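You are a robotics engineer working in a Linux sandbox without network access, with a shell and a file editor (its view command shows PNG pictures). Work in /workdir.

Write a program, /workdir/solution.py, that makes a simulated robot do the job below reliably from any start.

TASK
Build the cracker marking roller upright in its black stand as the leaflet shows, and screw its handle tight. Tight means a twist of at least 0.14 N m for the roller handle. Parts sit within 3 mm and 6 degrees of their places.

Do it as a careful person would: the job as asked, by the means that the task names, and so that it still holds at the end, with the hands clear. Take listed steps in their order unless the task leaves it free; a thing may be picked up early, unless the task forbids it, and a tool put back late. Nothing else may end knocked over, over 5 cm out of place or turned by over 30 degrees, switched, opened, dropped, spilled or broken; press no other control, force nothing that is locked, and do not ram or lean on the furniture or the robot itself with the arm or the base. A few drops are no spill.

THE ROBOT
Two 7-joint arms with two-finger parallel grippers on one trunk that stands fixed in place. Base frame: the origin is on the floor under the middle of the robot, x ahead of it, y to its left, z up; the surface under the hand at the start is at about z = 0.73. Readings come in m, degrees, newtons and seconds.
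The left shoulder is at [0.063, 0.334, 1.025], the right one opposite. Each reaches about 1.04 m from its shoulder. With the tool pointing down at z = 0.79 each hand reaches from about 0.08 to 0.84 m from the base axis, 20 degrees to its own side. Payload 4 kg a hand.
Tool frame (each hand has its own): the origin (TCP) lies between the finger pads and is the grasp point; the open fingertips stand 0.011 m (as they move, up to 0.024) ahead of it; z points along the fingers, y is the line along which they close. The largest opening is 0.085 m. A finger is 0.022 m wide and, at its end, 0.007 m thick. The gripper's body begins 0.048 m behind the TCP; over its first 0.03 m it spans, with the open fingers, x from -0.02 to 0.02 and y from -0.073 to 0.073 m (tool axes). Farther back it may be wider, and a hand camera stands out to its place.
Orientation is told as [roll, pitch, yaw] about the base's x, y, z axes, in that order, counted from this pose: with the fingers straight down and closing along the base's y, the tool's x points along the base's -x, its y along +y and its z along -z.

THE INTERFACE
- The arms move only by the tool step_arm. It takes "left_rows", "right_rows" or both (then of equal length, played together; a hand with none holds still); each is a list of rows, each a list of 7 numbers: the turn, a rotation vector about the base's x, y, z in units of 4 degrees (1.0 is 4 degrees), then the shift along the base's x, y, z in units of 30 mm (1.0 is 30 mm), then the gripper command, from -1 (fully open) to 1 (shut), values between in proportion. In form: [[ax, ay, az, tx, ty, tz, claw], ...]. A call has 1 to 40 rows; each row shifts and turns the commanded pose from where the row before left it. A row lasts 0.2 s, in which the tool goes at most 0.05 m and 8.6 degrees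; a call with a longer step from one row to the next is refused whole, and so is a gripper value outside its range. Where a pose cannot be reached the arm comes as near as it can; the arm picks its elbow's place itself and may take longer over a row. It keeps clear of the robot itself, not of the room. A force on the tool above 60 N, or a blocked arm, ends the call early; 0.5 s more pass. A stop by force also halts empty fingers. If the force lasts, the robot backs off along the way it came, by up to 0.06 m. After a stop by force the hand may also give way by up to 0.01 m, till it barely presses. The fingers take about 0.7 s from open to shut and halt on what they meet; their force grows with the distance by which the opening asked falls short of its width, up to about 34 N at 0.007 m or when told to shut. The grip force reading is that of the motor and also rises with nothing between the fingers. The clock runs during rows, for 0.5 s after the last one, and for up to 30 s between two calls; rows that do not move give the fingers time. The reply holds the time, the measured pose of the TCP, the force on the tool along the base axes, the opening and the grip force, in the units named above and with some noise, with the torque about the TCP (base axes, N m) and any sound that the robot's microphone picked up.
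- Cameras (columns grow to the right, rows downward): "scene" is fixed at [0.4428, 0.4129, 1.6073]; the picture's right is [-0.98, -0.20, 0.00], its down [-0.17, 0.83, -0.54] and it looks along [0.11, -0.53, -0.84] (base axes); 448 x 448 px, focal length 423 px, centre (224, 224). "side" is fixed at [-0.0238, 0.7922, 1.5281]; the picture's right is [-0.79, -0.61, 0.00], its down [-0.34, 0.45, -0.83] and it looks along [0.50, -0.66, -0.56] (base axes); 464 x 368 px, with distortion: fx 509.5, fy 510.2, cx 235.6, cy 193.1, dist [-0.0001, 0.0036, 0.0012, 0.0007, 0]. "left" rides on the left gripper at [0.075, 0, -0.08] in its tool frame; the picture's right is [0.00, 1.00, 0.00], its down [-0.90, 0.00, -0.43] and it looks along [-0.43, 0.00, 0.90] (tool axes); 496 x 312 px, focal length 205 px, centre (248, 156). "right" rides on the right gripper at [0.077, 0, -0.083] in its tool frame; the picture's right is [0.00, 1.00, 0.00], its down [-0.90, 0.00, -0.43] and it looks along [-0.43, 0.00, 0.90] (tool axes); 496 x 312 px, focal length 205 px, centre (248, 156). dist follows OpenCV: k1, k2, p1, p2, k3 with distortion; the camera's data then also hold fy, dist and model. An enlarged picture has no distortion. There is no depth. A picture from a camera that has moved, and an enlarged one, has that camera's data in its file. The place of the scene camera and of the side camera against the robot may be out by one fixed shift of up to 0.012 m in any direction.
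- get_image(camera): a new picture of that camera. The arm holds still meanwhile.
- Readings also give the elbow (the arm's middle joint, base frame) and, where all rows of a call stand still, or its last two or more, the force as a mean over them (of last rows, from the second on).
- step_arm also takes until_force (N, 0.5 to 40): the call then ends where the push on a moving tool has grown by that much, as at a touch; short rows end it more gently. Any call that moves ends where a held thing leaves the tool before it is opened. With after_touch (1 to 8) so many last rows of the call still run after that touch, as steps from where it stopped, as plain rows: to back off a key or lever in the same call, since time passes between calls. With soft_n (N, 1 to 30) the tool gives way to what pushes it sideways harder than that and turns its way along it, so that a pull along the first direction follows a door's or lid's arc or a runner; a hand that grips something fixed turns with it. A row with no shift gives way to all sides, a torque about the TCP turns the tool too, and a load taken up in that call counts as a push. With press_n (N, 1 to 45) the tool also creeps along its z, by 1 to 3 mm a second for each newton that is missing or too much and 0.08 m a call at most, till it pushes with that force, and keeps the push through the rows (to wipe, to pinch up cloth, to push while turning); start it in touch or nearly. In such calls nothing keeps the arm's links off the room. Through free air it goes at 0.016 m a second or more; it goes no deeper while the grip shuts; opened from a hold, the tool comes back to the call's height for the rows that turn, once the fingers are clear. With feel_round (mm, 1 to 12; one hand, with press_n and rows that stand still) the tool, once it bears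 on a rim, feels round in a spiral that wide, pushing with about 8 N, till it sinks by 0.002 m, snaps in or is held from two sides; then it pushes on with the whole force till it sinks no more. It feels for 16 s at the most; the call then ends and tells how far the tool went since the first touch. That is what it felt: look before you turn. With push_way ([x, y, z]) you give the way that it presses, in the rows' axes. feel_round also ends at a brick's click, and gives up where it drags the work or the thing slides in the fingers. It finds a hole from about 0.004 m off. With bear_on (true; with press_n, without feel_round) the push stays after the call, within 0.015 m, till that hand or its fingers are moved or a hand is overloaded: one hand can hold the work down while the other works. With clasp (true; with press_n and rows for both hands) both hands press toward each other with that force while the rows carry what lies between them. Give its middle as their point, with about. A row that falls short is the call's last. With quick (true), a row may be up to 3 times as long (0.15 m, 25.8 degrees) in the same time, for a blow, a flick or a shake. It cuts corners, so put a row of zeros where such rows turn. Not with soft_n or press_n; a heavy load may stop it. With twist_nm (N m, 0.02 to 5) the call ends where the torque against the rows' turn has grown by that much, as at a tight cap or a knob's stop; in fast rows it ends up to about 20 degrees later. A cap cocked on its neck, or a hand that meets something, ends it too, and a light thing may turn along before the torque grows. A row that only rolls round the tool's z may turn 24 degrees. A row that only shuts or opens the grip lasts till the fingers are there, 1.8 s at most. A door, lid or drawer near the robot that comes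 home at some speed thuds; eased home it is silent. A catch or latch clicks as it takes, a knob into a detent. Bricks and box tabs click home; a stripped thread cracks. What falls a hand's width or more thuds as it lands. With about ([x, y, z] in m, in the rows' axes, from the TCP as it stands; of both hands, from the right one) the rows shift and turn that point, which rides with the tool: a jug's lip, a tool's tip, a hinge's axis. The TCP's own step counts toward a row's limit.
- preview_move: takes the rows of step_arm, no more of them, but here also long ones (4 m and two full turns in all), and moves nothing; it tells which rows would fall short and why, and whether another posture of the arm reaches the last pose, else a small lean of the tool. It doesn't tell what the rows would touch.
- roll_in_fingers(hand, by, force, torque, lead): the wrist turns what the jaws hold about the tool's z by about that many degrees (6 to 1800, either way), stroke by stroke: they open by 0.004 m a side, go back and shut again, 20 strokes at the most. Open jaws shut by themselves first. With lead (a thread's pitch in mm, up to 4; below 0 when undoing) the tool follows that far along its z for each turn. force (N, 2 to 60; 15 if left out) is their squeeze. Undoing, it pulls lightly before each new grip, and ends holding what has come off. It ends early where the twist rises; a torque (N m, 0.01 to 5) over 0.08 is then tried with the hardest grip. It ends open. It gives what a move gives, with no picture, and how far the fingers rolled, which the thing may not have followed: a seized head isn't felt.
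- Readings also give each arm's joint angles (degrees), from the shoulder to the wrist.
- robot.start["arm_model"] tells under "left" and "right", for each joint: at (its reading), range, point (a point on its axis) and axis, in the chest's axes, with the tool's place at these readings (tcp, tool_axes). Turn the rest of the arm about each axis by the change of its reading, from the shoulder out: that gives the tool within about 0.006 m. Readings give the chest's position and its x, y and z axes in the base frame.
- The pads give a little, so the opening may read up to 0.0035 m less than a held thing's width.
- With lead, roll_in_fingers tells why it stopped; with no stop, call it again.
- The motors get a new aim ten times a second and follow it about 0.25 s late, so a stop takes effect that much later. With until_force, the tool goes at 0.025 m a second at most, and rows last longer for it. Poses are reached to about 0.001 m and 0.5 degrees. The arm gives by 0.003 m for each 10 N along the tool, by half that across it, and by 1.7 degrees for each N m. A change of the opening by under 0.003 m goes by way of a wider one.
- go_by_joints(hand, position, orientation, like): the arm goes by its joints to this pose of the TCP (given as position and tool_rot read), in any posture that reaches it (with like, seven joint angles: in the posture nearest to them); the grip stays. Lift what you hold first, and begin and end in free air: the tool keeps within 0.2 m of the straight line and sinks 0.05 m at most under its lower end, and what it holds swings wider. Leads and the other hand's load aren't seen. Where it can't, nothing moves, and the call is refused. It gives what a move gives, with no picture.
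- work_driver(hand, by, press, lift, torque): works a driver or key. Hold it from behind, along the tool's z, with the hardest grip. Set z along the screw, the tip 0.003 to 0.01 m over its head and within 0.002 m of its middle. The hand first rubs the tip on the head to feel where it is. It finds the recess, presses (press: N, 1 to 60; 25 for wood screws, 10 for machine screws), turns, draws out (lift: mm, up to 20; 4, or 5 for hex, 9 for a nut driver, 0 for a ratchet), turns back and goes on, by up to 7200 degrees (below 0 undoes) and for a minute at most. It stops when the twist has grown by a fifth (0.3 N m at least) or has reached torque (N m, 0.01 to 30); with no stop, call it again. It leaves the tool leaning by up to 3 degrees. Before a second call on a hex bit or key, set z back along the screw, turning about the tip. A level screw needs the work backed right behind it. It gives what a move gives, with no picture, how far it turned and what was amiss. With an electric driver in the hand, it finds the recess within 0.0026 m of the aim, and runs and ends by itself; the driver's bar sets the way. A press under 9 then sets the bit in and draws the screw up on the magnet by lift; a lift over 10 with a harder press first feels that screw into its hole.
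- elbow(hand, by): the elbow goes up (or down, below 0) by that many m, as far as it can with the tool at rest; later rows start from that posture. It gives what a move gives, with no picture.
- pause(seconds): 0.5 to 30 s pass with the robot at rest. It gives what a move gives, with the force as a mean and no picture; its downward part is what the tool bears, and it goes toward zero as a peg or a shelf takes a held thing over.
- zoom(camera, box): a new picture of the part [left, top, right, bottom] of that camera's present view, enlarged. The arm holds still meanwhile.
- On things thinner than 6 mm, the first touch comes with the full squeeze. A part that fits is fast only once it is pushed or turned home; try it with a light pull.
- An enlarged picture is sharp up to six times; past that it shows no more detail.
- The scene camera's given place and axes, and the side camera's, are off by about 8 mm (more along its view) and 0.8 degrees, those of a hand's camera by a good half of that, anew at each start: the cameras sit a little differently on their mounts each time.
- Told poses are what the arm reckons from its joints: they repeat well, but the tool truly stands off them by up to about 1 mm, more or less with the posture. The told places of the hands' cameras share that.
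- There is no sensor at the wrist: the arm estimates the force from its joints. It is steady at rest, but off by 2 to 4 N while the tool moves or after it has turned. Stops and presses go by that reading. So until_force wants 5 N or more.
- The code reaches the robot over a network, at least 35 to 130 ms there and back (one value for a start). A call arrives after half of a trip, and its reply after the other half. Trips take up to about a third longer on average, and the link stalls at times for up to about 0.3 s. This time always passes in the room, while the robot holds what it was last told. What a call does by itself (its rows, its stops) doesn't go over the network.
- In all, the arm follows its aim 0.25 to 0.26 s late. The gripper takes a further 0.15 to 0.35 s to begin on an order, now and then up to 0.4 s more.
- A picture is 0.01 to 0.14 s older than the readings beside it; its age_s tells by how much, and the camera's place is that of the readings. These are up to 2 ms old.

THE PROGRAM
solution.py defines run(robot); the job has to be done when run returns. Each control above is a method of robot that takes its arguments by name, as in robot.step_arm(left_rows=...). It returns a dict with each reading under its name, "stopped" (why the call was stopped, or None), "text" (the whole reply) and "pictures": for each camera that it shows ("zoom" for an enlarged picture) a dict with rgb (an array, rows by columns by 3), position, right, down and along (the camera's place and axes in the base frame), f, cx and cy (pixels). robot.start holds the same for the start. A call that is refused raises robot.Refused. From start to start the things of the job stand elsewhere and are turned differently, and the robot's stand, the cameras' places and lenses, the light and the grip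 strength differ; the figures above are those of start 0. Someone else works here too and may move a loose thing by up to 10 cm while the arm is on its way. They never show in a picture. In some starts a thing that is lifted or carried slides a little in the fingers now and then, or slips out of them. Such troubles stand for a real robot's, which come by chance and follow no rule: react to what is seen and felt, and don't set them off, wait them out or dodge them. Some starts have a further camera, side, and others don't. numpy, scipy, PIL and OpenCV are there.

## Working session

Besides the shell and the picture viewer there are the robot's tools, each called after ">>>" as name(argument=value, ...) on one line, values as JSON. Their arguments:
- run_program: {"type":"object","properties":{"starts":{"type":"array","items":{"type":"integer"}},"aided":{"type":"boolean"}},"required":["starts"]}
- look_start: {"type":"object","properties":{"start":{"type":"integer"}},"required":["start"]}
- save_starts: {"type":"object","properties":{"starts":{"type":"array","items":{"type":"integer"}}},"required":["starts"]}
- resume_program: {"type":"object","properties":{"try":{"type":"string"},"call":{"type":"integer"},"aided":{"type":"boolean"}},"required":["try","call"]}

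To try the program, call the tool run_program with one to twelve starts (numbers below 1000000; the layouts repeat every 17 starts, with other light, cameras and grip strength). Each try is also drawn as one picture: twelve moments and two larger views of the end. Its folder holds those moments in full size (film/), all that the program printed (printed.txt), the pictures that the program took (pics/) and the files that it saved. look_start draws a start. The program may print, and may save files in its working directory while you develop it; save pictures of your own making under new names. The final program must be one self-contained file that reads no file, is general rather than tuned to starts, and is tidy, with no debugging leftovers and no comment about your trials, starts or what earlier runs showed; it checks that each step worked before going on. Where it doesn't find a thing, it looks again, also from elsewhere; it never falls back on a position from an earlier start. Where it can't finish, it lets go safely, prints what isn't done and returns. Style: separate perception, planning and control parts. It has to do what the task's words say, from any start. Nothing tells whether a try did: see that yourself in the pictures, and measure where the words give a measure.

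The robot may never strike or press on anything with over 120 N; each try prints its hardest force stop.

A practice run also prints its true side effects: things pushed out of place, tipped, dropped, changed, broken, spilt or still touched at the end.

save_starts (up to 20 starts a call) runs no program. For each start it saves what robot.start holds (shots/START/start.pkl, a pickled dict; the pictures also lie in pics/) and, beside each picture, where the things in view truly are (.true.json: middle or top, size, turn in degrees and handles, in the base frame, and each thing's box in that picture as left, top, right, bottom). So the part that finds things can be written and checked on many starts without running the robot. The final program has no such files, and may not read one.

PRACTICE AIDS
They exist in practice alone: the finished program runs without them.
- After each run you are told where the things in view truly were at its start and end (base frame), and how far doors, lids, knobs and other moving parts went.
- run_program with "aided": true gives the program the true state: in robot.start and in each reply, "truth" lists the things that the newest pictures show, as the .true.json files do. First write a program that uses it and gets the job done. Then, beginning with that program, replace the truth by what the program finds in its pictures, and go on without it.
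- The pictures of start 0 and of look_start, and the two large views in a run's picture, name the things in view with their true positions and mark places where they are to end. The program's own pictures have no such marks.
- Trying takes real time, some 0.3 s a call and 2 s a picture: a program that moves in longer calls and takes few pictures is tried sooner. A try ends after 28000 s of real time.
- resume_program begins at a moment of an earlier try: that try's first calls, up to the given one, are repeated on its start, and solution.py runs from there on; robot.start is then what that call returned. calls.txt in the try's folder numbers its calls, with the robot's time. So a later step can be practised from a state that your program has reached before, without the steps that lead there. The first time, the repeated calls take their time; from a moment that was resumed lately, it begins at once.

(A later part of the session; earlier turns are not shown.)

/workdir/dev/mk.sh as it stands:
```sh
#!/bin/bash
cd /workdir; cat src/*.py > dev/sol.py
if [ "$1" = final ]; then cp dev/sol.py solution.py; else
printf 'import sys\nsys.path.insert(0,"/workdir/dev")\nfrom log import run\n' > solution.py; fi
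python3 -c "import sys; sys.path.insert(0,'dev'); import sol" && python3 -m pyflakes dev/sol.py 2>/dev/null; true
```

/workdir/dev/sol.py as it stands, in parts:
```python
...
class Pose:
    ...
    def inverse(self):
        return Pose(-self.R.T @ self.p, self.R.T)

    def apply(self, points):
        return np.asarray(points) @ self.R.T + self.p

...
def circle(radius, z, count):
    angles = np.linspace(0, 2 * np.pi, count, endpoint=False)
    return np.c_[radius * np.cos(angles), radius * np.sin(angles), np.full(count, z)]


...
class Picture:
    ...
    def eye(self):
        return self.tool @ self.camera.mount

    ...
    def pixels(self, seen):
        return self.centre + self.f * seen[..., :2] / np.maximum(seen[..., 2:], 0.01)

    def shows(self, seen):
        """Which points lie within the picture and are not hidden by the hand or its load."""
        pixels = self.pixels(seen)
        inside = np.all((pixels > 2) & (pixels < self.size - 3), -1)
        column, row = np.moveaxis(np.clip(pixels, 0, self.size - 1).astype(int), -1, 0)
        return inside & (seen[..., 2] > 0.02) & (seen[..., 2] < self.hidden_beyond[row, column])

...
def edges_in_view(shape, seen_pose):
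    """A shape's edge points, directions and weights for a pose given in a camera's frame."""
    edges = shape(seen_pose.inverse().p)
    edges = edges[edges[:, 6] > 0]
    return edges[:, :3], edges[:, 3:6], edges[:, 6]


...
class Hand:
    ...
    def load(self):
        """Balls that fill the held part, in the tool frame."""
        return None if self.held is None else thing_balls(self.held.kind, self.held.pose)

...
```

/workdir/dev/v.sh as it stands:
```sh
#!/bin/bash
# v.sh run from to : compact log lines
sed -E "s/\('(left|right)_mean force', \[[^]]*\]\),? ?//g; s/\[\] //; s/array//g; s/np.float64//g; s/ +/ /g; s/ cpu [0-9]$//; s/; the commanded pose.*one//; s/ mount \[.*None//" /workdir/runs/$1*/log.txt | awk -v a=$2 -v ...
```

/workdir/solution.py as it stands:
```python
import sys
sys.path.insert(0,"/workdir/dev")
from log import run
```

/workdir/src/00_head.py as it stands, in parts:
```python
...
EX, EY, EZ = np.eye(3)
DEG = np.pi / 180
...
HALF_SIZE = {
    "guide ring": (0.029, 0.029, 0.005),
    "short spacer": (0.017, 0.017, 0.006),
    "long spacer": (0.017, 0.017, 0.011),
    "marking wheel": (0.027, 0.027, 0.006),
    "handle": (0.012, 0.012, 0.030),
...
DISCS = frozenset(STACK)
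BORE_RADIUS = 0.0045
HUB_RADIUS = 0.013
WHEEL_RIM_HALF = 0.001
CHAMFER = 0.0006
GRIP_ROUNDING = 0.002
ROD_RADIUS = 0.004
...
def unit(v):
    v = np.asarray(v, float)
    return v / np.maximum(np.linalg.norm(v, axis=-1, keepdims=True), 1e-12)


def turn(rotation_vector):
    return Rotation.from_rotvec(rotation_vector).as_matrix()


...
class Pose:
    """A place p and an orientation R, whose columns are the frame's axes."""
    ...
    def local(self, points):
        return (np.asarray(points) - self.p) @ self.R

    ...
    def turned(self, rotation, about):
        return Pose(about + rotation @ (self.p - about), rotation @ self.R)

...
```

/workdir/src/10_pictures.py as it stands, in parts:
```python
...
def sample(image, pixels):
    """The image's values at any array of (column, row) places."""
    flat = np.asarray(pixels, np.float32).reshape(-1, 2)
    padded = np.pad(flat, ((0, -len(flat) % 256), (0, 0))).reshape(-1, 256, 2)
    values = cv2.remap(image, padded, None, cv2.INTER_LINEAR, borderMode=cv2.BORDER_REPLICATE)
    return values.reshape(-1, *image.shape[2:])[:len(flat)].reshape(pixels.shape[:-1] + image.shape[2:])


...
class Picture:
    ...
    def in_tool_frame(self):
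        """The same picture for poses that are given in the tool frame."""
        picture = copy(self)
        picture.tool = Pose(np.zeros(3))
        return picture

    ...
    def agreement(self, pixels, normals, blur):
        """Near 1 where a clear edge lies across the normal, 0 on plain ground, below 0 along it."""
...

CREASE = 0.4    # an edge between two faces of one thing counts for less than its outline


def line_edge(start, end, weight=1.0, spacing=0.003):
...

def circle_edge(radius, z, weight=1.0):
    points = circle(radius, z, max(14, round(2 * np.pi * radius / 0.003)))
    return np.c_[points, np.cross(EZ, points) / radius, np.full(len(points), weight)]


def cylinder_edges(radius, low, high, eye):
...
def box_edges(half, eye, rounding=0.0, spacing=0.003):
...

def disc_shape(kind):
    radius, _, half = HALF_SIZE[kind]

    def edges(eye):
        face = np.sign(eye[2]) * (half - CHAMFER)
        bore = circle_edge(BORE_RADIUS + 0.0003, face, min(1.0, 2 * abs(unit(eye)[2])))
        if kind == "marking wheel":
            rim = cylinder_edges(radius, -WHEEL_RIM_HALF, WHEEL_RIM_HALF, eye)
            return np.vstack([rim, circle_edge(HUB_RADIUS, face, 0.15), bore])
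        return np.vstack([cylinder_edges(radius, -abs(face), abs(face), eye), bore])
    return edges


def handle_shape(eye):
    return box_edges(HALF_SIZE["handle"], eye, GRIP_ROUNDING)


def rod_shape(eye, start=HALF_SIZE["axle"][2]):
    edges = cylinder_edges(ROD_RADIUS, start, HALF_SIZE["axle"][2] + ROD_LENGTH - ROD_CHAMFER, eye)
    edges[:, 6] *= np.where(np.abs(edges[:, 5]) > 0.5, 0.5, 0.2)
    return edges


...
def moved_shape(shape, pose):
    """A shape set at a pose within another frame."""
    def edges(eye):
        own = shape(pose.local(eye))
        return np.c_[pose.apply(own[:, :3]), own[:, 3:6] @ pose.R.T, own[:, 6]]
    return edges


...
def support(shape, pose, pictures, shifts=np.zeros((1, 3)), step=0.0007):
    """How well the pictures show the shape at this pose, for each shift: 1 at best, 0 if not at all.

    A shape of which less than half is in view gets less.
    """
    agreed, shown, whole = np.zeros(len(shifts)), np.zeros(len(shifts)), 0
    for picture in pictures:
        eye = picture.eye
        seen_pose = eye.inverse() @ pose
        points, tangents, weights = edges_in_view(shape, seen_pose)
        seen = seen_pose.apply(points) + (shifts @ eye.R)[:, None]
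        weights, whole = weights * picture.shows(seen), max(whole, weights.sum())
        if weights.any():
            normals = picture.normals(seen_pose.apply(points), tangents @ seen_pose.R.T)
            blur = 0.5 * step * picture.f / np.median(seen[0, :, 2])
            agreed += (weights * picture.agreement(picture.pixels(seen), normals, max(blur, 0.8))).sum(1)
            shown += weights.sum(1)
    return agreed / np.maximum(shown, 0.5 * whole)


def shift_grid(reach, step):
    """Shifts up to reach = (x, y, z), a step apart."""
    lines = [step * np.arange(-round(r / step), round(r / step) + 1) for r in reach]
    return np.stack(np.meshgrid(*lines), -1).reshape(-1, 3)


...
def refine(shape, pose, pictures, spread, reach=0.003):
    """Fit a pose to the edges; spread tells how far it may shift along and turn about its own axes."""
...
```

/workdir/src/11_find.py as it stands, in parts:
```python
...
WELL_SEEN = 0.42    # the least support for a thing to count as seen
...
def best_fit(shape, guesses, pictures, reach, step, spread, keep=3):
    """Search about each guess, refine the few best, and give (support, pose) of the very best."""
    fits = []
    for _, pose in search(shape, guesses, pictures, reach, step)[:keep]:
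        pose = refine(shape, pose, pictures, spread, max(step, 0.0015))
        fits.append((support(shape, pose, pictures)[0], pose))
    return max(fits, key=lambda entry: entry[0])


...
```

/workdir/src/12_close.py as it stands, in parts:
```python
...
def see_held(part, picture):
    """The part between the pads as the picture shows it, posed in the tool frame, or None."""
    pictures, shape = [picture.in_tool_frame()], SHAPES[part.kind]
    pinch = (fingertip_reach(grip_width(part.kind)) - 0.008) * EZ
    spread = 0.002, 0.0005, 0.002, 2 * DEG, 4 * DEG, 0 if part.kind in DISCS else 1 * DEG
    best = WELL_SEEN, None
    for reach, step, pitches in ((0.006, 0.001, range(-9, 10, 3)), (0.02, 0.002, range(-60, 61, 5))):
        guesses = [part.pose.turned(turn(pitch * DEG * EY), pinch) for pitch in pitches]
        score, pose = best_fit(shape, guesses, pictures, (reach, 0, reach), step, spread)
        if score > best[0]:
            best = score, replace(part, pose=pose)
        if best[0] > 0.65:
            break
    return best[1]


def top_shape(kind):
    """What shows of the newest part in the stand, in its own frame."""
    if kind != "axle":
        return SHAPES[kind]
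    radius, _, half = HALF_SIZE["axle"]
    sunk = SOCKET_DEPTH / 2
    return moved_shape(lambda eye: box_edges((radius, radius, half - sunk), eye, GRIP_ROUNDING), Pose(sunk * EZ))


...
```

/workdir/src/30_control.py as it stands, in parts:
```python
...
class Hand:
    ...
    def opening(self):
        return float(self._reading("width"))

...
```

View /tmp/m.png

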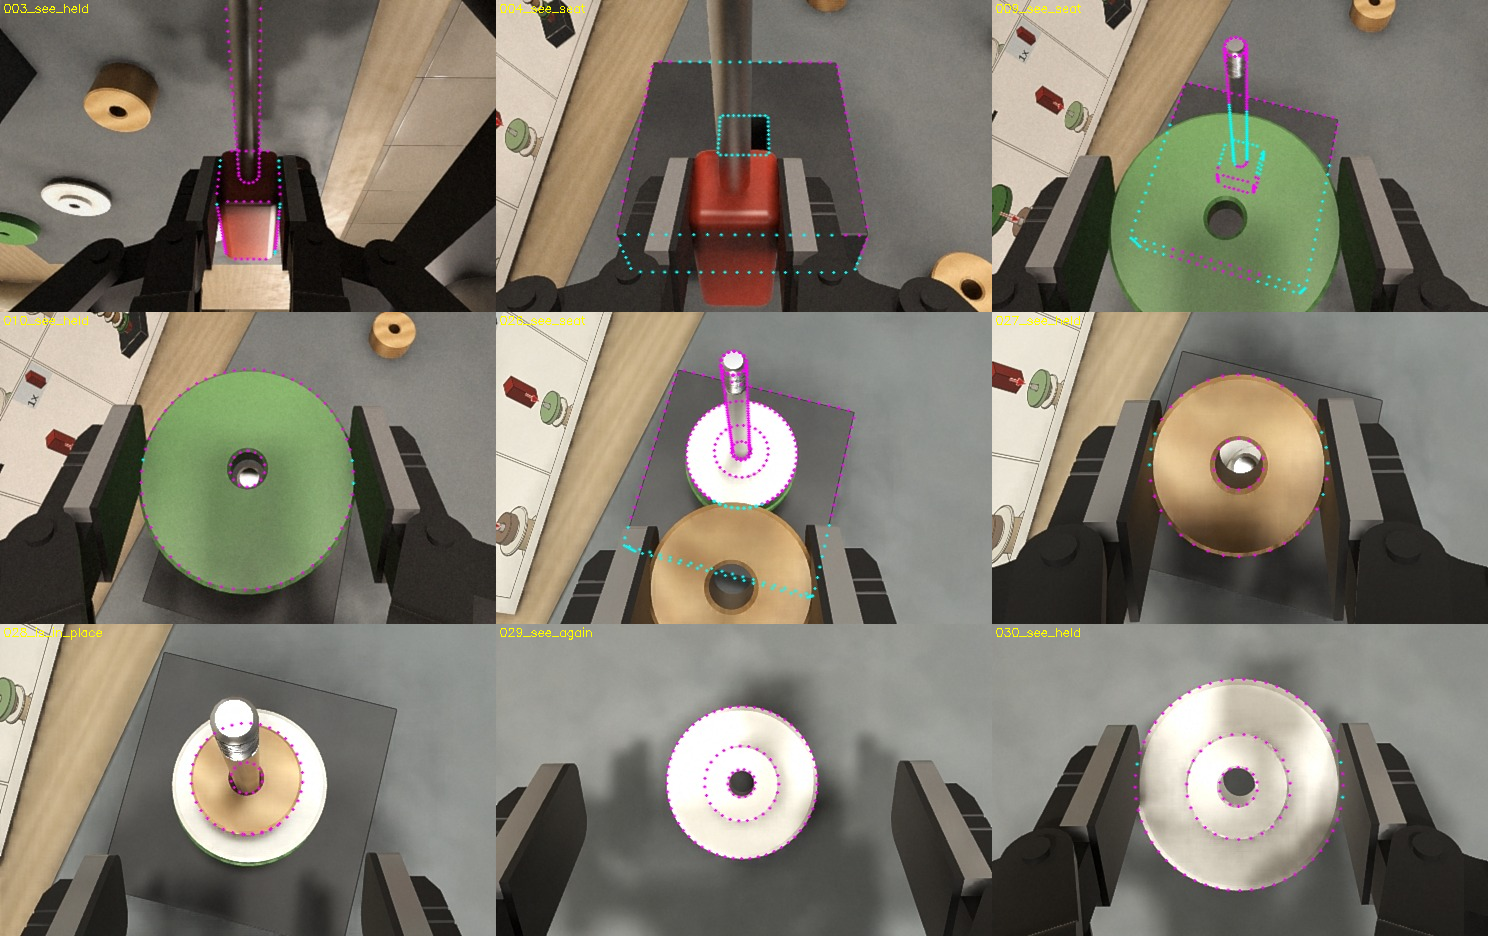

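```bash
cd /workdir && for d in runs/011_* runs/018_*; do echo $d $(stat -c %y $d/pics/000_scene.png | cut -c12-19) $(ls -t $d/pics/*png | head -1 | xargs stat -c %y | cut -c12-19) $(stat -c %y $d/film.png | cut -c12-19) $(tail -1 $d/calls.txt); done; ls -l --time-style=full-iso runs/020_start1/ov/*.jpg | awk '{print substr($7,1,8),$9}' | sed 's/runs.*ov.//' | sed -n '1,12p;28,36p'; dev/v.sh 020 0 500 | grep -E 'c1.00' | awk '{for(i=1;i<=NF;i++) if($i=="w") printf "%s:%s ",$1,$(i+1)}'
```

```text
runs/011_start17 00:00:00 00:00:00 00:00:00 16 28.5 s zoom
runs/011_start19 00:00:00 00:00:00 00:00:00 14 26.0 s zoom
runs/011_start21 00:00:00 00:00:00 00:00:00 15 26.3 s zoom
runs/011_start22 00:00:00 00:00:00 00:00:00 15 28.3 s zoom
runs/011_start24 00:00:00 00:00:00 00:00:00 15 25.9 s zoom
runs/011_start26 00:00:00 00:00:00 00:00:00 15 26.6 s zoom
runs/011_start29 00:00:00 00:00:00 00:00:00 14 25.8 s zoom
runs/011_start30 00:00:00 00:00:00 00:00:00 15 25.9 s zoom
runs/011_start31 00:00:00 00:00:00 00:00:00 15 27.7 s zoom
runs/018_start19 00:00:00 00:00:00 00:00:00 12 27.1 s go_by_joints
runs/018_start22 00:00:00 00:00:00 00:00:00 26 51.0 s step_arm
runs/018_start26 00:00:00 00:00:00 00:00:00 20 38.6 s get_image
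runs/018_start31 00:00:00 00:00:00 00:00:00 19 39.8 s get_image
07:43:49 001_read_survey.jpg
07:44:23 002_see_again.jpg
07:44:37 003_see_held.jpg
07:45:04 004_see_seat.jpg
07:45:08 005_see_held.jpg
07:45:29 006_is_in_place.jpg
07:45:41 007_see_again.jpg
07:45:53 008_see_held.jpg
07:46:00 009_see_seat.jpg
07:46:05 010_see_held.jpg
07:46:38 011_is_in_place.jpg
07:47:03 012_see_again.jpg
07:51:21 028_is_in_place.jpg
07:51:35 029_see_again.jpg
07:51:48 030_see_held.jpg
07:52:52 031_read_survey.jpg
07:53:20 032_see_again.jpg
07:53:32 033_see_held.jpg
07:53:41 034_see_seat.jpg
07:55:01 035_read_survey.jpg
07:56:13 036_read_survey.jpg
32:0.024 33:0.024 40:0.024 42:0.024 44:0.024 45:0.024 46:0.024 47:0.024 48:0.024 58:0.058 59:0.058 62:0.058 64:0.0576 66:0.0576 67:0.0576 68:0.0576 69:0.0576 83:0.0328 84:0.0328 88:0.0328 90:0.0328 92:0.0328 93:0.0328 94:0.0328 105:0.0536 106:0.0536 109:0.0536 111:0.0536 113:0.0536 114:0.0536 115:0.0536 125:0.0336 126:0.0332 129:0.0332 131:0.0332 133:0.0332 134:0.0332 135:0.0332 136:0.0332 137:0.0332 138:0.0332 139:0.0332 142:0.0332 144:0.0332 146:0.0332 147:0.0332 148:0.0332 158:0.0528 159:0.0528 163:0.0 173:0.0 176:0.0 184:0.054 185:0.054 188:0.054 191:0.054 201:0.054 204:0.054 208:0.0 218:0.0 221:0.0 224:0.0 234:0.0 238:0.0 241:0.0 251:0.0 254:0.0 262:0.0532 263:0.0528 266:0.0528 269:0.0528 279:0.0528 282:0.0524 285:0.0524 295:0.0524 298:0.0524 301:0.0524 311:0.0524 314:0.0524 317:0.0524 320:0.0524 330:0.0524 333:0.0524 336:0.0524 346:0.0524 349:0.0524 352:0.0524 362:0.0524 365:0.0524 369:0.0 379:0.0 382:0.0 385:0.0 395:0.0 398:0.0 401:0.0 411:0.0 415:0.0 424:0.052 425:0.052 428:0.052 431:0.052 432:0.052 433:0.052 
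```

```bash
cd /workdir && cat > dev/o.py <<'EOF'
"""offline helpers on a run's ov/*.pkl"""
import sys,glob,pickle,time,json,os
sys.path.insert(0,'/workdir/dev')
import sol
from sol import *
import importlib.util
np.set_printoptions(precision=4,suppress=True,linewidth=200)
def fat(x):
    if isinstance(x,Picture):
        if x.log is None:
            c=x.colour; x.rgb=x.rgb.astype(np.float32); x.log=np.log(x.rgb+10); x.colour=(x.log@x.TO_COLOUR.T).astype(np.float32); x.colour+=c-x.colour[0,0]
            x.hidden_beyond=x.hidden_beyond.astype(np.float32)
    elif isinstance(x,(list,tuple)): [fat(v) for v in x]
    elif isinstance(x,dict): [fat(v) for v in x.values()]
    return x
def ld(f): return fat(pickle.load(open(f,'rb')))
def ov(run,pat='*'): return sorted(glob.glob('/workdir/runs/%s*/ov/%s.pkl'%(run,pat)))
def mm(v): return np.round(np.asarray(v)*1000,1)
def draw(pic,items,scale=1,text=None):
    im=cv2.resize(pic.rgb[...,::-1].astype(np.uint8),None,fx=scale,fy=scale,interpolation=cv2.INTER_CUBIC)
    for shape,pose in items:
        sp=pic.eye.inverse()@pose; P,T,Wt=edges_in_view(shape,sp); seen=sp.apply(P)
        for (u,v),ok in zip((pic.pixels(seen)+0.5)*scale-0.5,pic.shows(seen)):
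            if abs(u)<5000 and abs(v)<5000: cv2.circle(im,(int(u*8),int(v*8)),7,(255,0,255) if ok else (255,255,0),-1,cv2.LINE_AA,3)
    if text: cv2.putText(im,text,(3,14),0,0.45,(0,255,255),1)
    return im
def mont(ims,cols,out='/tmp/m.png'):
    H=max(i.shape[0] for i in ims);W=max(i.shape[1] for i in ims)
    g=np.zeros(((len(ims)+cols-1)//cols*H,cols*W,3),np.uint8)
    for k,i in enumerate(ims):
        r,c=divmod(k,cols); g[r*H:r*H+i.shape[0],c*W:c*W+i.shape[1]]=i
    cv2.imwrite(out,g)
EOF
cat > /tmp/a.py <<'EOF'
exec(open('/workdir/dev/o.py').read())
ims=[]
for f in ov('020','*read_survey'):
    if int(f.split('/')[-1][:3]) in (35,42,44,46,48):
        sc,pics,w=ld(f)
        for p in pics[2:]: ims.append(cv2.resize(draw(p,[])[230:,160:340],None,fx=2,fy=2))
mont(ims,4,'/tmp/m1.png')
sc,pics,w=ld(ov('020','031*')[0])
a=cv2.imread('/tmp/m1.png'); b=cv2.imread('/workdir/runs/020_start1/ov/031_read_survey.jpg'); b=cv2.resize(b,(a.shape[1],b.shape[0]*a.shape[1]//b.shape[1]))
cv2.imwrite('/tmp/m.png',np.vstack([a,b]))
EOF
python3 /tmp/a.py
```

```text
(no output)
```

View /tmp/m.png

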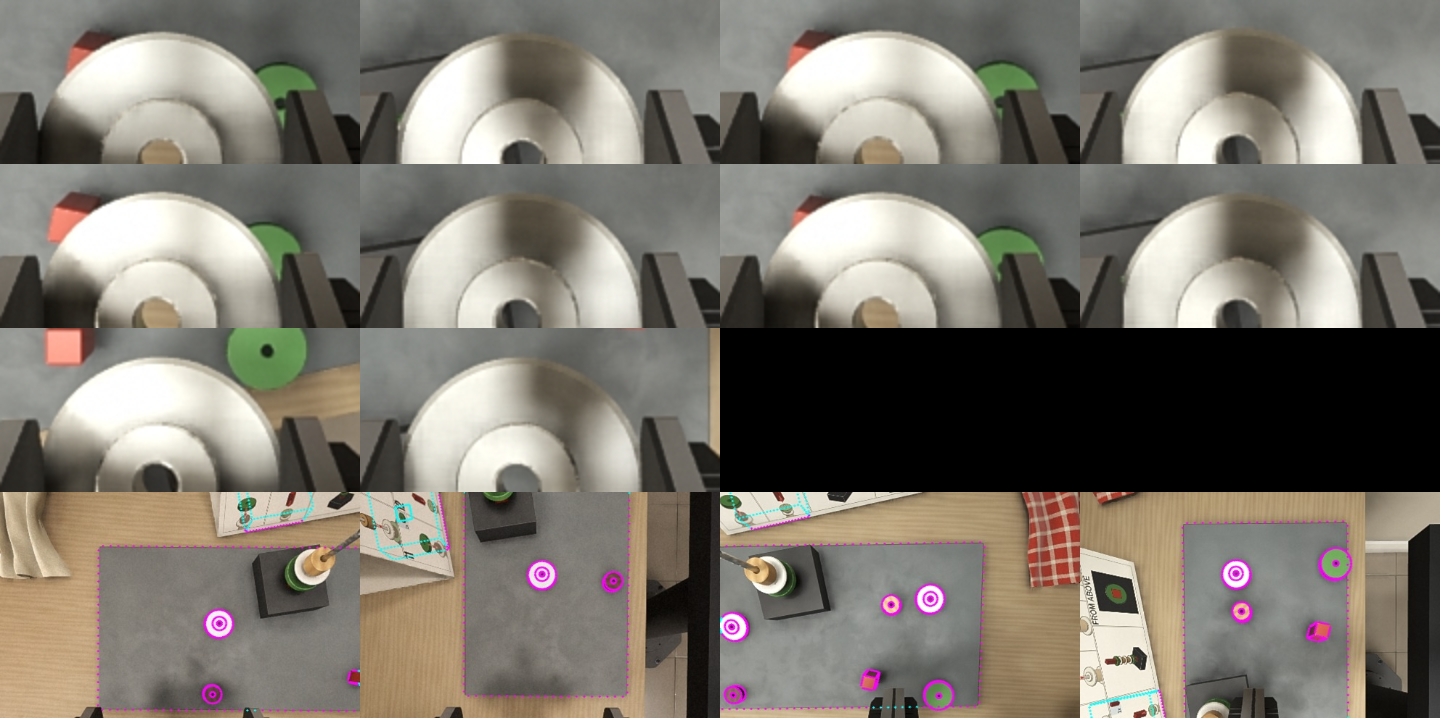

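```bash
cd /workdir && cat > /tmp/a.py <<'EOF'
exec(open('/workdir/dev/o.py').read())
ims=[]
for n in ('010','015','020','023','027','005'):
    part,pic=ld(ov('020',n+'*')[0]); p=pic.in_tool_frame(); r=see_held(part,pic)
    c=p.pixels(p.eye.local(r.pose.p)).astype(int)
    im=draw(p,[],2)[max(0,2*c[1]-230):2*c[1]+170,max(0,2*c[0]-250):2*c[0]+250]; ims.append(im)
    if part.kind in DISCS:
        R,_,h=HALF_SIZE[part.kind]; z=0.001 if 'wheel' in part.kind else h-0.0006
        for rr,zz in ((np.arange(R-0.003,R+0.0015,0.0001),z),(np.arange(0.003,0.007,0.0001),h)):
            prof=np.array([sample(p.log,p.pixels(p.eye.local(r.pose.apply(circle(x,zz,90))))) for x in rr])
            g=np.linalg.norm(np.diff(prof,axis=0),axis=-1).mean(1); pk=[k for k in range(1,len(g)-1) if g[k]>g[k-1] and g[k]>=g[k+1] and g[k]>0.012]
            print(n,part.kind,[(round((rr[k]+0.00005)*1000,2),round(float(g[k]),3)) for k in pk],'depth',p.eye.local(r.pose.p)[2].round(4))
mont(ims,3)
EOF
python3 /tmp/a.py
```

```text
010 guide ring [(np.float64(29.05), 0.179), (np.float64(29.95), 0.135)] depth 0.1348
010 guide ring [(np.float64(3.55), 0.048), (np.float64(4.45), 0.183), (np.float64(4.95), 0.116), (np.float64(5.55), 0.243), (np.float64(6.15), 0.015)] depth 0.1348
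015 short spacer [(np.float64(14.25), 0.024), (np.float64(14.95), 0.028), (np.float64(15.35), 0.03), (np.float64(16.25), 0.421), (np.float64(17.05), 0.365), (np.float64(18.05), 0.054)] depth 0.1358
015 short spacer [(np.float64(3.25), 0.057), (np.float64(3.55), 0.049), (np.float64(3.85), 0.049), (np.float64(4.55), 0.432), (np.float64(5.45), 0.402), (np.float64(6.25), 0.014), (np.float64(6.65), 0.016)] depth 0.1358
020 marking wheel [(np.float64(25.75), 0.083), (np.float64(26.55), 0.035), (np.float64(27.05), 0.226), (np.float64(27.55), 0.026), (np.float64(28.05), 0.012)] depth 0.1318
020 marking wheel [(np.float64(3.45), 0.029), (np.float64(3.75), 0.026), (np.float64(3.95), 0.027), (np.float64(4.55), 0.222), (np.float64(5.35), 0.068)] depth 0.1318
023 long spacer [(np.float64(16.25), 0.014), (np.float64(17.05), 0.274), (np.float64(17.65), 0.134)] depth 0.137
023 long spacer [(np.float64(3.25), 0.016), (np.float64(3.55), 0.016), (np.float64(4.75), 0.156), (np.float64(5.85), 0.123), (np.float64(6.25), 0.017), (np.float64(6.55), 0.016)] depth 0.137
027 long spacer [(np.float64(16.35), 0.293), (np.float64(17.05), 0.292), (np.float64(18.25), 0.043)] depth 0.1309
027 long spacer [(np.float64(3.25), 0.059), (np.float64(3.55), 0.045), (np.float64(4.15), 0.074), (np.float64(4.55), 0.397), (np.float64(5.45), 0.166)] depth 0.1309
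```

View /tmp/m.png

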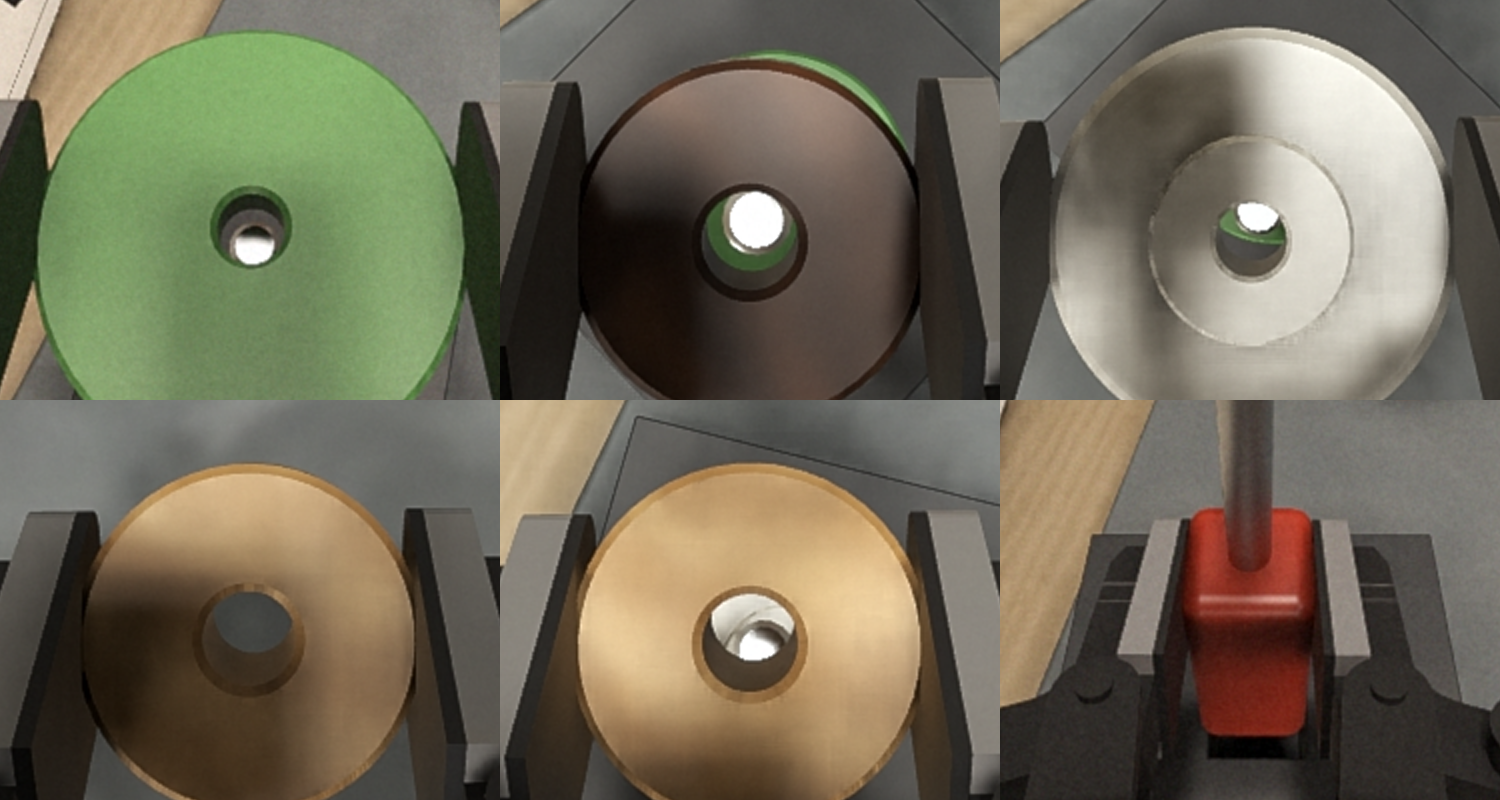

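```bash
cd /workdir && cat > dev/ed.py <<'EOF'
def sub(f,a,b,n=1):
    f='/workdir/'+f; s=open(f).read(); assert s.count(a)>=1,(f,a); open(f,'w').write(s.replace(a,b) if n==0 else s.replace(a,b,n))
def between(f,a,b,new):
    f='/workdir/'+f; s=open(f).read(); i=s.index(a); j=s.index(b,i) if b else len(s); open(f,'w').write(s[:i]+new+s[j:])
EOF
python3 - <<'EOF'
exec(open('/workdir/dev/ed.py').read())
sub('src/00_head.py','CHAMFER = 0.0006\nGRIP','RIM_CHAMFER, BORE_CHAMFER, WHEEL_BEVEL = 0.0008, 0.001, 0.0013\nGRIP')
f='src/10_pictures.py'
between(f,'def disc_shape','def handle_shape','''def bore_edges(half, eye):
    """From near by, a bore shows both borders of its chamfer and a part of its far opening."""
    side, weight = np.sign(eye[2]), min(1.0, 2 * abs(unit(eye)[2]))
    throat = side * (half - BORE_CHAMFER)
    if np.linalg.norm(eye) > NEAR:
        return circle_edge(BORE_RADIUS + 0.0003, throat, weight)
    far = circle_edge(BORE_RADIUS, -throat, weight, 28)
    in_throat = far[:, :3] + (eye - far[:, :3]) * 2 * throat / (eye[2] + throat)
    far[:, 6] *= np.hypot(*in_throat[:, :2].T) < BORE_RADIUS - 0.0002
    return np.vstack([circle_edge(BORE_RADIUS, throat, weight), far,
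                      circle_edge(BORE_RADIUS + BORE_CHAMFER, side * half, CREASE * weight)])


def disc_shape(kind):
    radius, _, half = HALF_SIZE[kind]
    is_wheel = kind == "marking wheel"
    rim_half = WHEEL_RIM_HALF if is_wheel else half - RIM_CHAMFER

    def edges(eye):
        side = np.sign(eye[2])
        parts = [cylinder_edges(radius, -rim_half, rim_half, eye), bore_edges(half, eye)]
        if is_wheel:
            parts.append(circle_edge(HUB_RADIUS, side * (half - RIM_CHAMFER), 0.15))
        if np.linalg.norm(eye) < NEAR:
            border = (WHEEL_BEVEL, rim_half + WHEEL_BEVEL / 2) if is_wheel else (RIM_CHAMFER, half)
            parts.append(circle_edge(radius - border[0], side * border[1], CREASE * abs(unit(eye)[2])))
        return np.vstack(parts)
    return edges


''')
sub(f,'''def circle_edge(radius, z, weight=1.0):
    points = circle(radius, z, max(14,''','''def circle_edge(radius, z, weight=1.0, least=14):
    points = circle(radius, z, max(least,''')
sub(f,'''than its outline
''','''than its outline
NEAR = 0.25     # from within this distance a disc shows its chamfers
''')
between(f,'    agreed, shown, whole = np.zeros','def shift_grid','''    agreed, shown, in_view = np.zeros((3, len(shifts)))
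    for picture in pictures:
        eye = picture.eye
        seen_pose = eye.inverse() @ pose
        points, tangents, all_weights = edges_in_view(shape, seen_pose)
        seen = seen_pose.apply(points) + (shifts @ eye.R)[:, None]
        weights = all_weights * picture.shows(seen)
        if weights.any():
            normals = picture.normals(seen_pose.apply(points), tangents @ seen_pose.R.T)
            blur = 0.5 * step * picture.f / np.median(seen[0, :, 2])
            agreed += (weights * picture.agreement(picture.pixels(seen), normals, max(blur, 0.8))).sum(1)
            shown += weights.sum(1)
            in_view = np.maximum(in_view, weights.sum(1) / all_weights.sum())
    return agreed / np.maximum(shown, 1e-6) * np.minimum(2 * in_view, 1)


''')
sub(f,"A shape of which less than half is in view gets less.","A shape of which no picture has at least half in view gets less.")
between('src/12_close.py','    spread = 0.002, 0.0005','def top_shape','''    best = WELL_SEEN, None
    for reach, step, pitches in ((0.001, 0.0005, (0,)), (0.006, 0.001, range(-12, 13, 3)),
                                 (0.02, 0.002, range(-60, 61, 5))):
        spread = step, 0.0005, step, 2 * DEG, 3 * DEG, 0 if part.kind in DISCS else 1 * DEG
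        guesses = [part.pose.turned(turn(pitch * DEG * EY), pinch) for pitch in pitches]
        score, pose = best_fit(shape, guesses, pictures, (reach, 0, reach), step, spread)
        if score > best[0] + 0.04:
            best = score, replace(part, pose=pose)
        if best[0] > 0.65 and reach > 0.001:
            break
    return best[1]


''')
sub('src/11_find.py',"max(step, 0.0015))","max(step, 0.001))")
EOF
dev/mk.sh; cat > /tmp/a.py <<'EOF'
exec(open('/workdir/dev/o.py').read())
ims=[]; bf=sol.best_fit; SC=[]
def b(*a):
    r=bf(*a); SC.append((round(float(r[0]),2))); return r
sol.best_fit=b
prev=None
for f in ov('020','*see_held'):
    part,pic=ld(f); n=f.split('/')[-1][:3]; del SC[:]
    if n in ('005','010','015','020','025','027'): part=prev
    r=see_held(part,pic); prev=r
    print(n,part.kind,SC,mm(r.pose.p-part.pose.p),np.degrees(np.cross(part.pose.axis,r.pose.axis)).round(1))
    if n=='003': first=part
    if n in('003','005'):
        p=pic.in_tool_frame(); ims+=[draw(p,[(axle_shape,x.pose)],2.5)[150:720,350:900] for x in (first,r)]
mont(ims[1:],3)
EOF
python3 /tmp/a.py
```

```text
003 axle [0.52, 0.68] [-5.  -0.   3.3] [-0.   0.5 -0. ]
005 axle [0.82, 0.82] [-0.5 -0.1  0.4] [ 0.  -0.4  0. ]
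008 guide ring [0.9, 0.9] [-0.8  0.   0.4] [-0.2  0.7 -0.4]
010 guide ring [0.88, 0.89] [-1.   0.1 -1.3] [-0.   0.8 -0. ]
013 short spacer [0.88, 0.89] [-0.6 -0.   0.1] [ 0.6 -0.2  0.4]
015 short spacer [0.93, 0.93] [-0.5 -0.   0.5] [ 0.  -0.7 -0. ]
018 marking wheel [0.75, 0.75] [-0.4 -0.1 -0.4] [-0.1 -0.6 -0.1]
020 marking wheel [0.67, 0.67] [-0.2  0.1  0.3] [ 0.1 -0.7  0.1]
023 long spacer [0.82, 0.82] [ 0.6 -0.  -0. ] [ 0.3 -0.4  0.2]
025 long spacer [0.86, 0.86] [ 0.   0.  -0.1] [ 0.1 -0.1  0. ]
027 long spacer [0.84, 0.85] [ 0.5  0.  -0.4] [ 0.4 -0.4  0.2]
030 marking wheel [0.73, 0.73] [-0.5 -0.1 -0.5] [-1.2  0.  -0.7]
033 marking wheel [0.68, 0.68] [-0.4 -0.   0.6] [1.  0.8 0.6]
040 marking wheel [0.75, 0.75] [-0.1 -0.1  0.7] [-0.5 -0.5 -0.3]
053 marking wheel [0.63, 0.7] [-2.  -0.   2.9] [-0.3 -4.9 -0.2]
```

View /tmp/m.png

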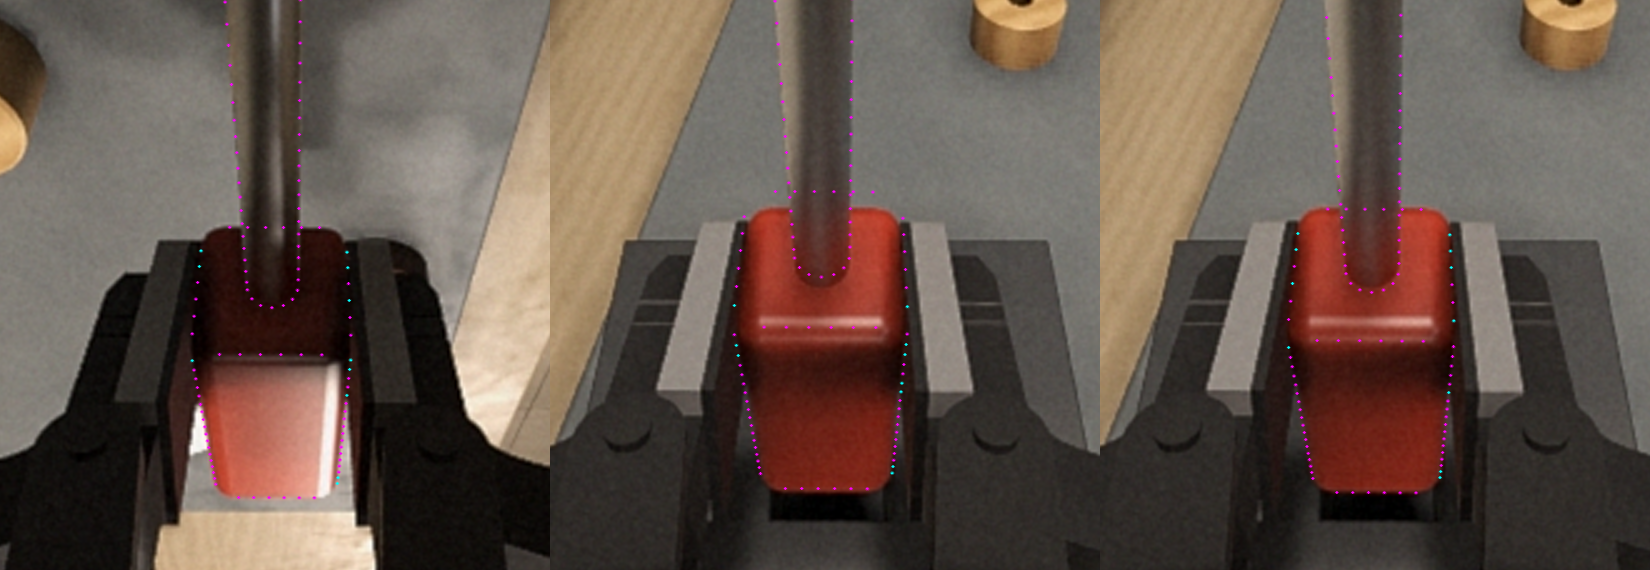

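```bash
cd /workdir && cat > /tmp/a.py <<'EOF'
exec(open('/workdir/dev/o.py').read())
part,p3=ld(ov('020','003*')[0]); _,p5=ld(ov('020','005*')[0]); th,p2,sc=ld(ov('020','002*')[0]); _,pl,p6=ld(ov('020','006*')[0])
for r in (0.002,0.003,0.004,0.005):
  for h in (0.03,0.029,0.028):
    sh=lambda eye:np.vstack([box_edges((0.012,0.012,h),eye,r),rod_shape(eye,h)])
    out=[]
    for pic,pose in ((p3.in_tool_frame(),part.pose),(p5.in_tool_frame(),part.pose),(p2,Pose(np.array([0.3798,-0.0509,0.752]),th.pose.R))):
        s,q=best_fit(sh,[pose],[pic],(0.002,0.002,0.002),0.001,(0.002,0.001,0.002,1*DEG,1*DEG,1*DEG)); out.append((round(float(s),2),mm(pose.local(q.p)).tolist()))
    print(r,h,out)
mont([draw(p2,[],1.5),draw(p6,[],1.5)],2)
EOF
python3 /tmp/a.py
```

```text
0.002 0.03 [(0.66, [2.0, 0.8, -1.9]), (0.8, [-0.6, -0.0, -4.6]), (0.83, [3.1, -0.0, -4.4])]
0.002 0.029 [(0.68, [-0.6, 0.1, -3.9]), (0.8, [-0.2, 0.0, -3.6]), (0.82, [2.5, -0.0, -3.8])]
0.002 0.028 [(0.67, [-0.4, 0.1, -3.3]), (0.79, [0.0, 0.1, -2.9]), (0.81, [1.1, -0.0, -2.3])]
0.003 0.03 [(0.68, [0.1, 0.1, -3.1]), (0.78, [-0.5, -0.1, -4.0]), (0.86, [2.1, 0.0, -3.5])]
0.003 0.029 [(0.7, [-0.1, 0.0, -3.2]), (0.78, [0.1, -0.1, -2.9]), (0.84, [1.1, -0.0, -2.5])]
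0.003 0.028 [(0.68, [0.1, 0.1, -2.4]), (0.78, [0.2, -0.0, -2.6]), (0.82, [0.1, -0.0, -1.4])]
0.004 0.03 [(0.72, [0.4, 0.0, -2.6]), (0.81, [0.3, -0.1, -2.5]), (0.84, [1.3, 0.0, -3.0])]
0.004 0.029 [(0.7, [1.1, 0.1, -0.8]), (0.78, [0.7, -0.1, -1.5]), (0.81, [0.3, -0.0, -2.0])]
0.004 0.028 [(0.7, [0.7, 0.0, -1.6]), (0.74, [1.2, -0.0, -1.1]), (0.78, [-0.6, 0.0, -1.0])]
0.005 0.03 [(0.67, [0.9, -0.0, -1.9]), (0.8, [1.1, -0.1, -1.2]), (0.83, [0.0, 0.0, -1.8])]
0.005 0.029 [(0.63, [1.4, 0.0, -0.8]), (0.78, [1.4, -0.1, -0.4]), (0.81, [-0.8, -0.0, -1.1])]
0.005 0.028 [(0.59, [1.4, 0.0, -1.6]), (0.74, [1.8, -0.0, 0.0]), (0.8, [-1.2, 0.0, -0.5])]
```

View /tmp/m.png

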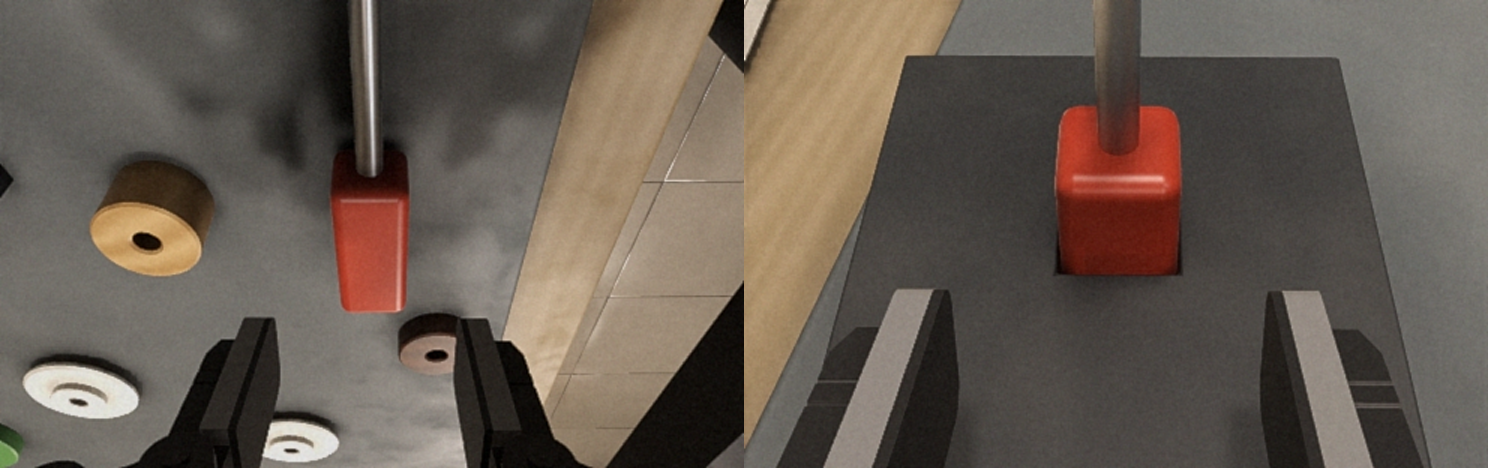

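```bash
cd /workdir && cat > /tmp/a.py <<'EOF'
exec(open('/workdir/dev/o.py').read())
part,p3=ld(ov('020','003*')[0]); _,p5=ld(ov('020','005*')[0]); th,p2,sc=ld(ov('020','002*')[0]); _,pl,p6=ld(ov('020','006*')[0])
res=[]
for r,h,w,rr in product((0.002,0.003,0.004),(0.03,0.0295,0.029),(0.012,0.0118,0.0116,0.0114),(0.004,0.00385)):
    sol.ROD_RADIUS=rr
    sh=lambda eye:np.vstack([box_edges((w,w,h),eye,r),rod_shape(eye,h)])
    top=moved_shape(lambda eye: box_edges((w,w,h-0.017),eye,r),Pose(0.017*EZ))
    out=[]
    R=th.pose.R; vert=np.abs(R[2]).argmax()
    for pic,pose,s_,sp in ((p3.in_tool_frame(),part.pose,sh,[0.0001,0.001,0.001]),(p5.in_tool_frame(),part.pose,sh,[0.0001,0.001,0.001]),(p2,Pose(np.array([0.3798,-0.0505,0.752]),R),sh,[0.0001,0.001,0.001]),(p6,pl,top,[0.001,0.001,0.00005])):
        q=refine(s_,pose,[pic],(*sp,0.3*DEG,0.3*DEG,1*DEG),0.002); out.append((round(float(support(s_,q,[pic])[0]),2),mm(pose.local(q.p)).tolist()))
    res.append((sum(o[0] for o in out),r,h,w,rr,out))
for x in sorted(res,reverse=True)[:8]: print(x)
EOF
python3 /tmp/a.py
```

```text
(3.05, 0.004, 0.0295, 0.012, 0.004, [(0.7, [0.0, -0.0, -2.2]), (0.79, [0.0, -0.1, -1.7]), (0.83, [0.0, 0.1, -1.0]), (0.73, [-0.5, -0.5, 0.0])])
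(3.05, 0.003, 0.029, 0.012, 0.004, [(0.69, [0.0, 0.0, -2.1]), (0.78, [0.0, -0.1, -1.7]), (0.85, [0.0, 0.1, -0.8]), (0.73, [-0.6, -0.1, -0.0])])
(3.04, 0.004, 0.0295, 0.012, 0.00385, [(0.7, [0.0, -0.0, -2.2]), (0.78, [0.0, -0.1, -1.7]), (0.83, [0.0, 0.1, -1.0]), (0.73, [-0.5, -0.5, 0.0])])
(3.04, 0.003, 0.029, 0.012, 0.00385, [(0.69, [0.0, 0.0, -2.1]), (0.77, [0.0, -0.1, -1.8]), (0.85, [0.0, 0.1, -0.8]), (0.73, [-0.6, -0.1, -0.0])])
(3.0300000000000002, 0.003, 0.0295, 0.012, 0.00385, [(0.68, [0.0, 0.0, -2.2]), (0.77, [0.0, -0.1, -2.1]), (0.85, [0.0, 0.1, -0.7]), (0.73, [-0.6, 0.3, -0.0])])
(3.02, 0.003, 0.0295, 0.012, 0.004, [(0.67, [0.0, 0.0, -2.1]), (0.77, [0.0, -0.1, -2.0]), (0.85, [0.0, 0.1, -0.7]), (0.73, [-0.6, 0.3, -0.0])])
(3.02, 0.003, 0.0295, 0.0118, 0.004, [(0.66, [0.0, -0.0, -2.2]), (0.79, [0.0, -0.1, -2.0]), (0.85, [0.0, 0.1, -0.7]), (0.72, [-0.6, 0.4, -0.0])])
(3.02, 0.003, 0.0295, 0.0118, 0.00385, [(0.66, [0.0, -0.0, -2.2]), (0.78, [0.0, -0.1, -1.9]), (0.86, [0.0, 0.1, -0.7]), (0.72, [-0.6, 0.4, -0.0])])
```

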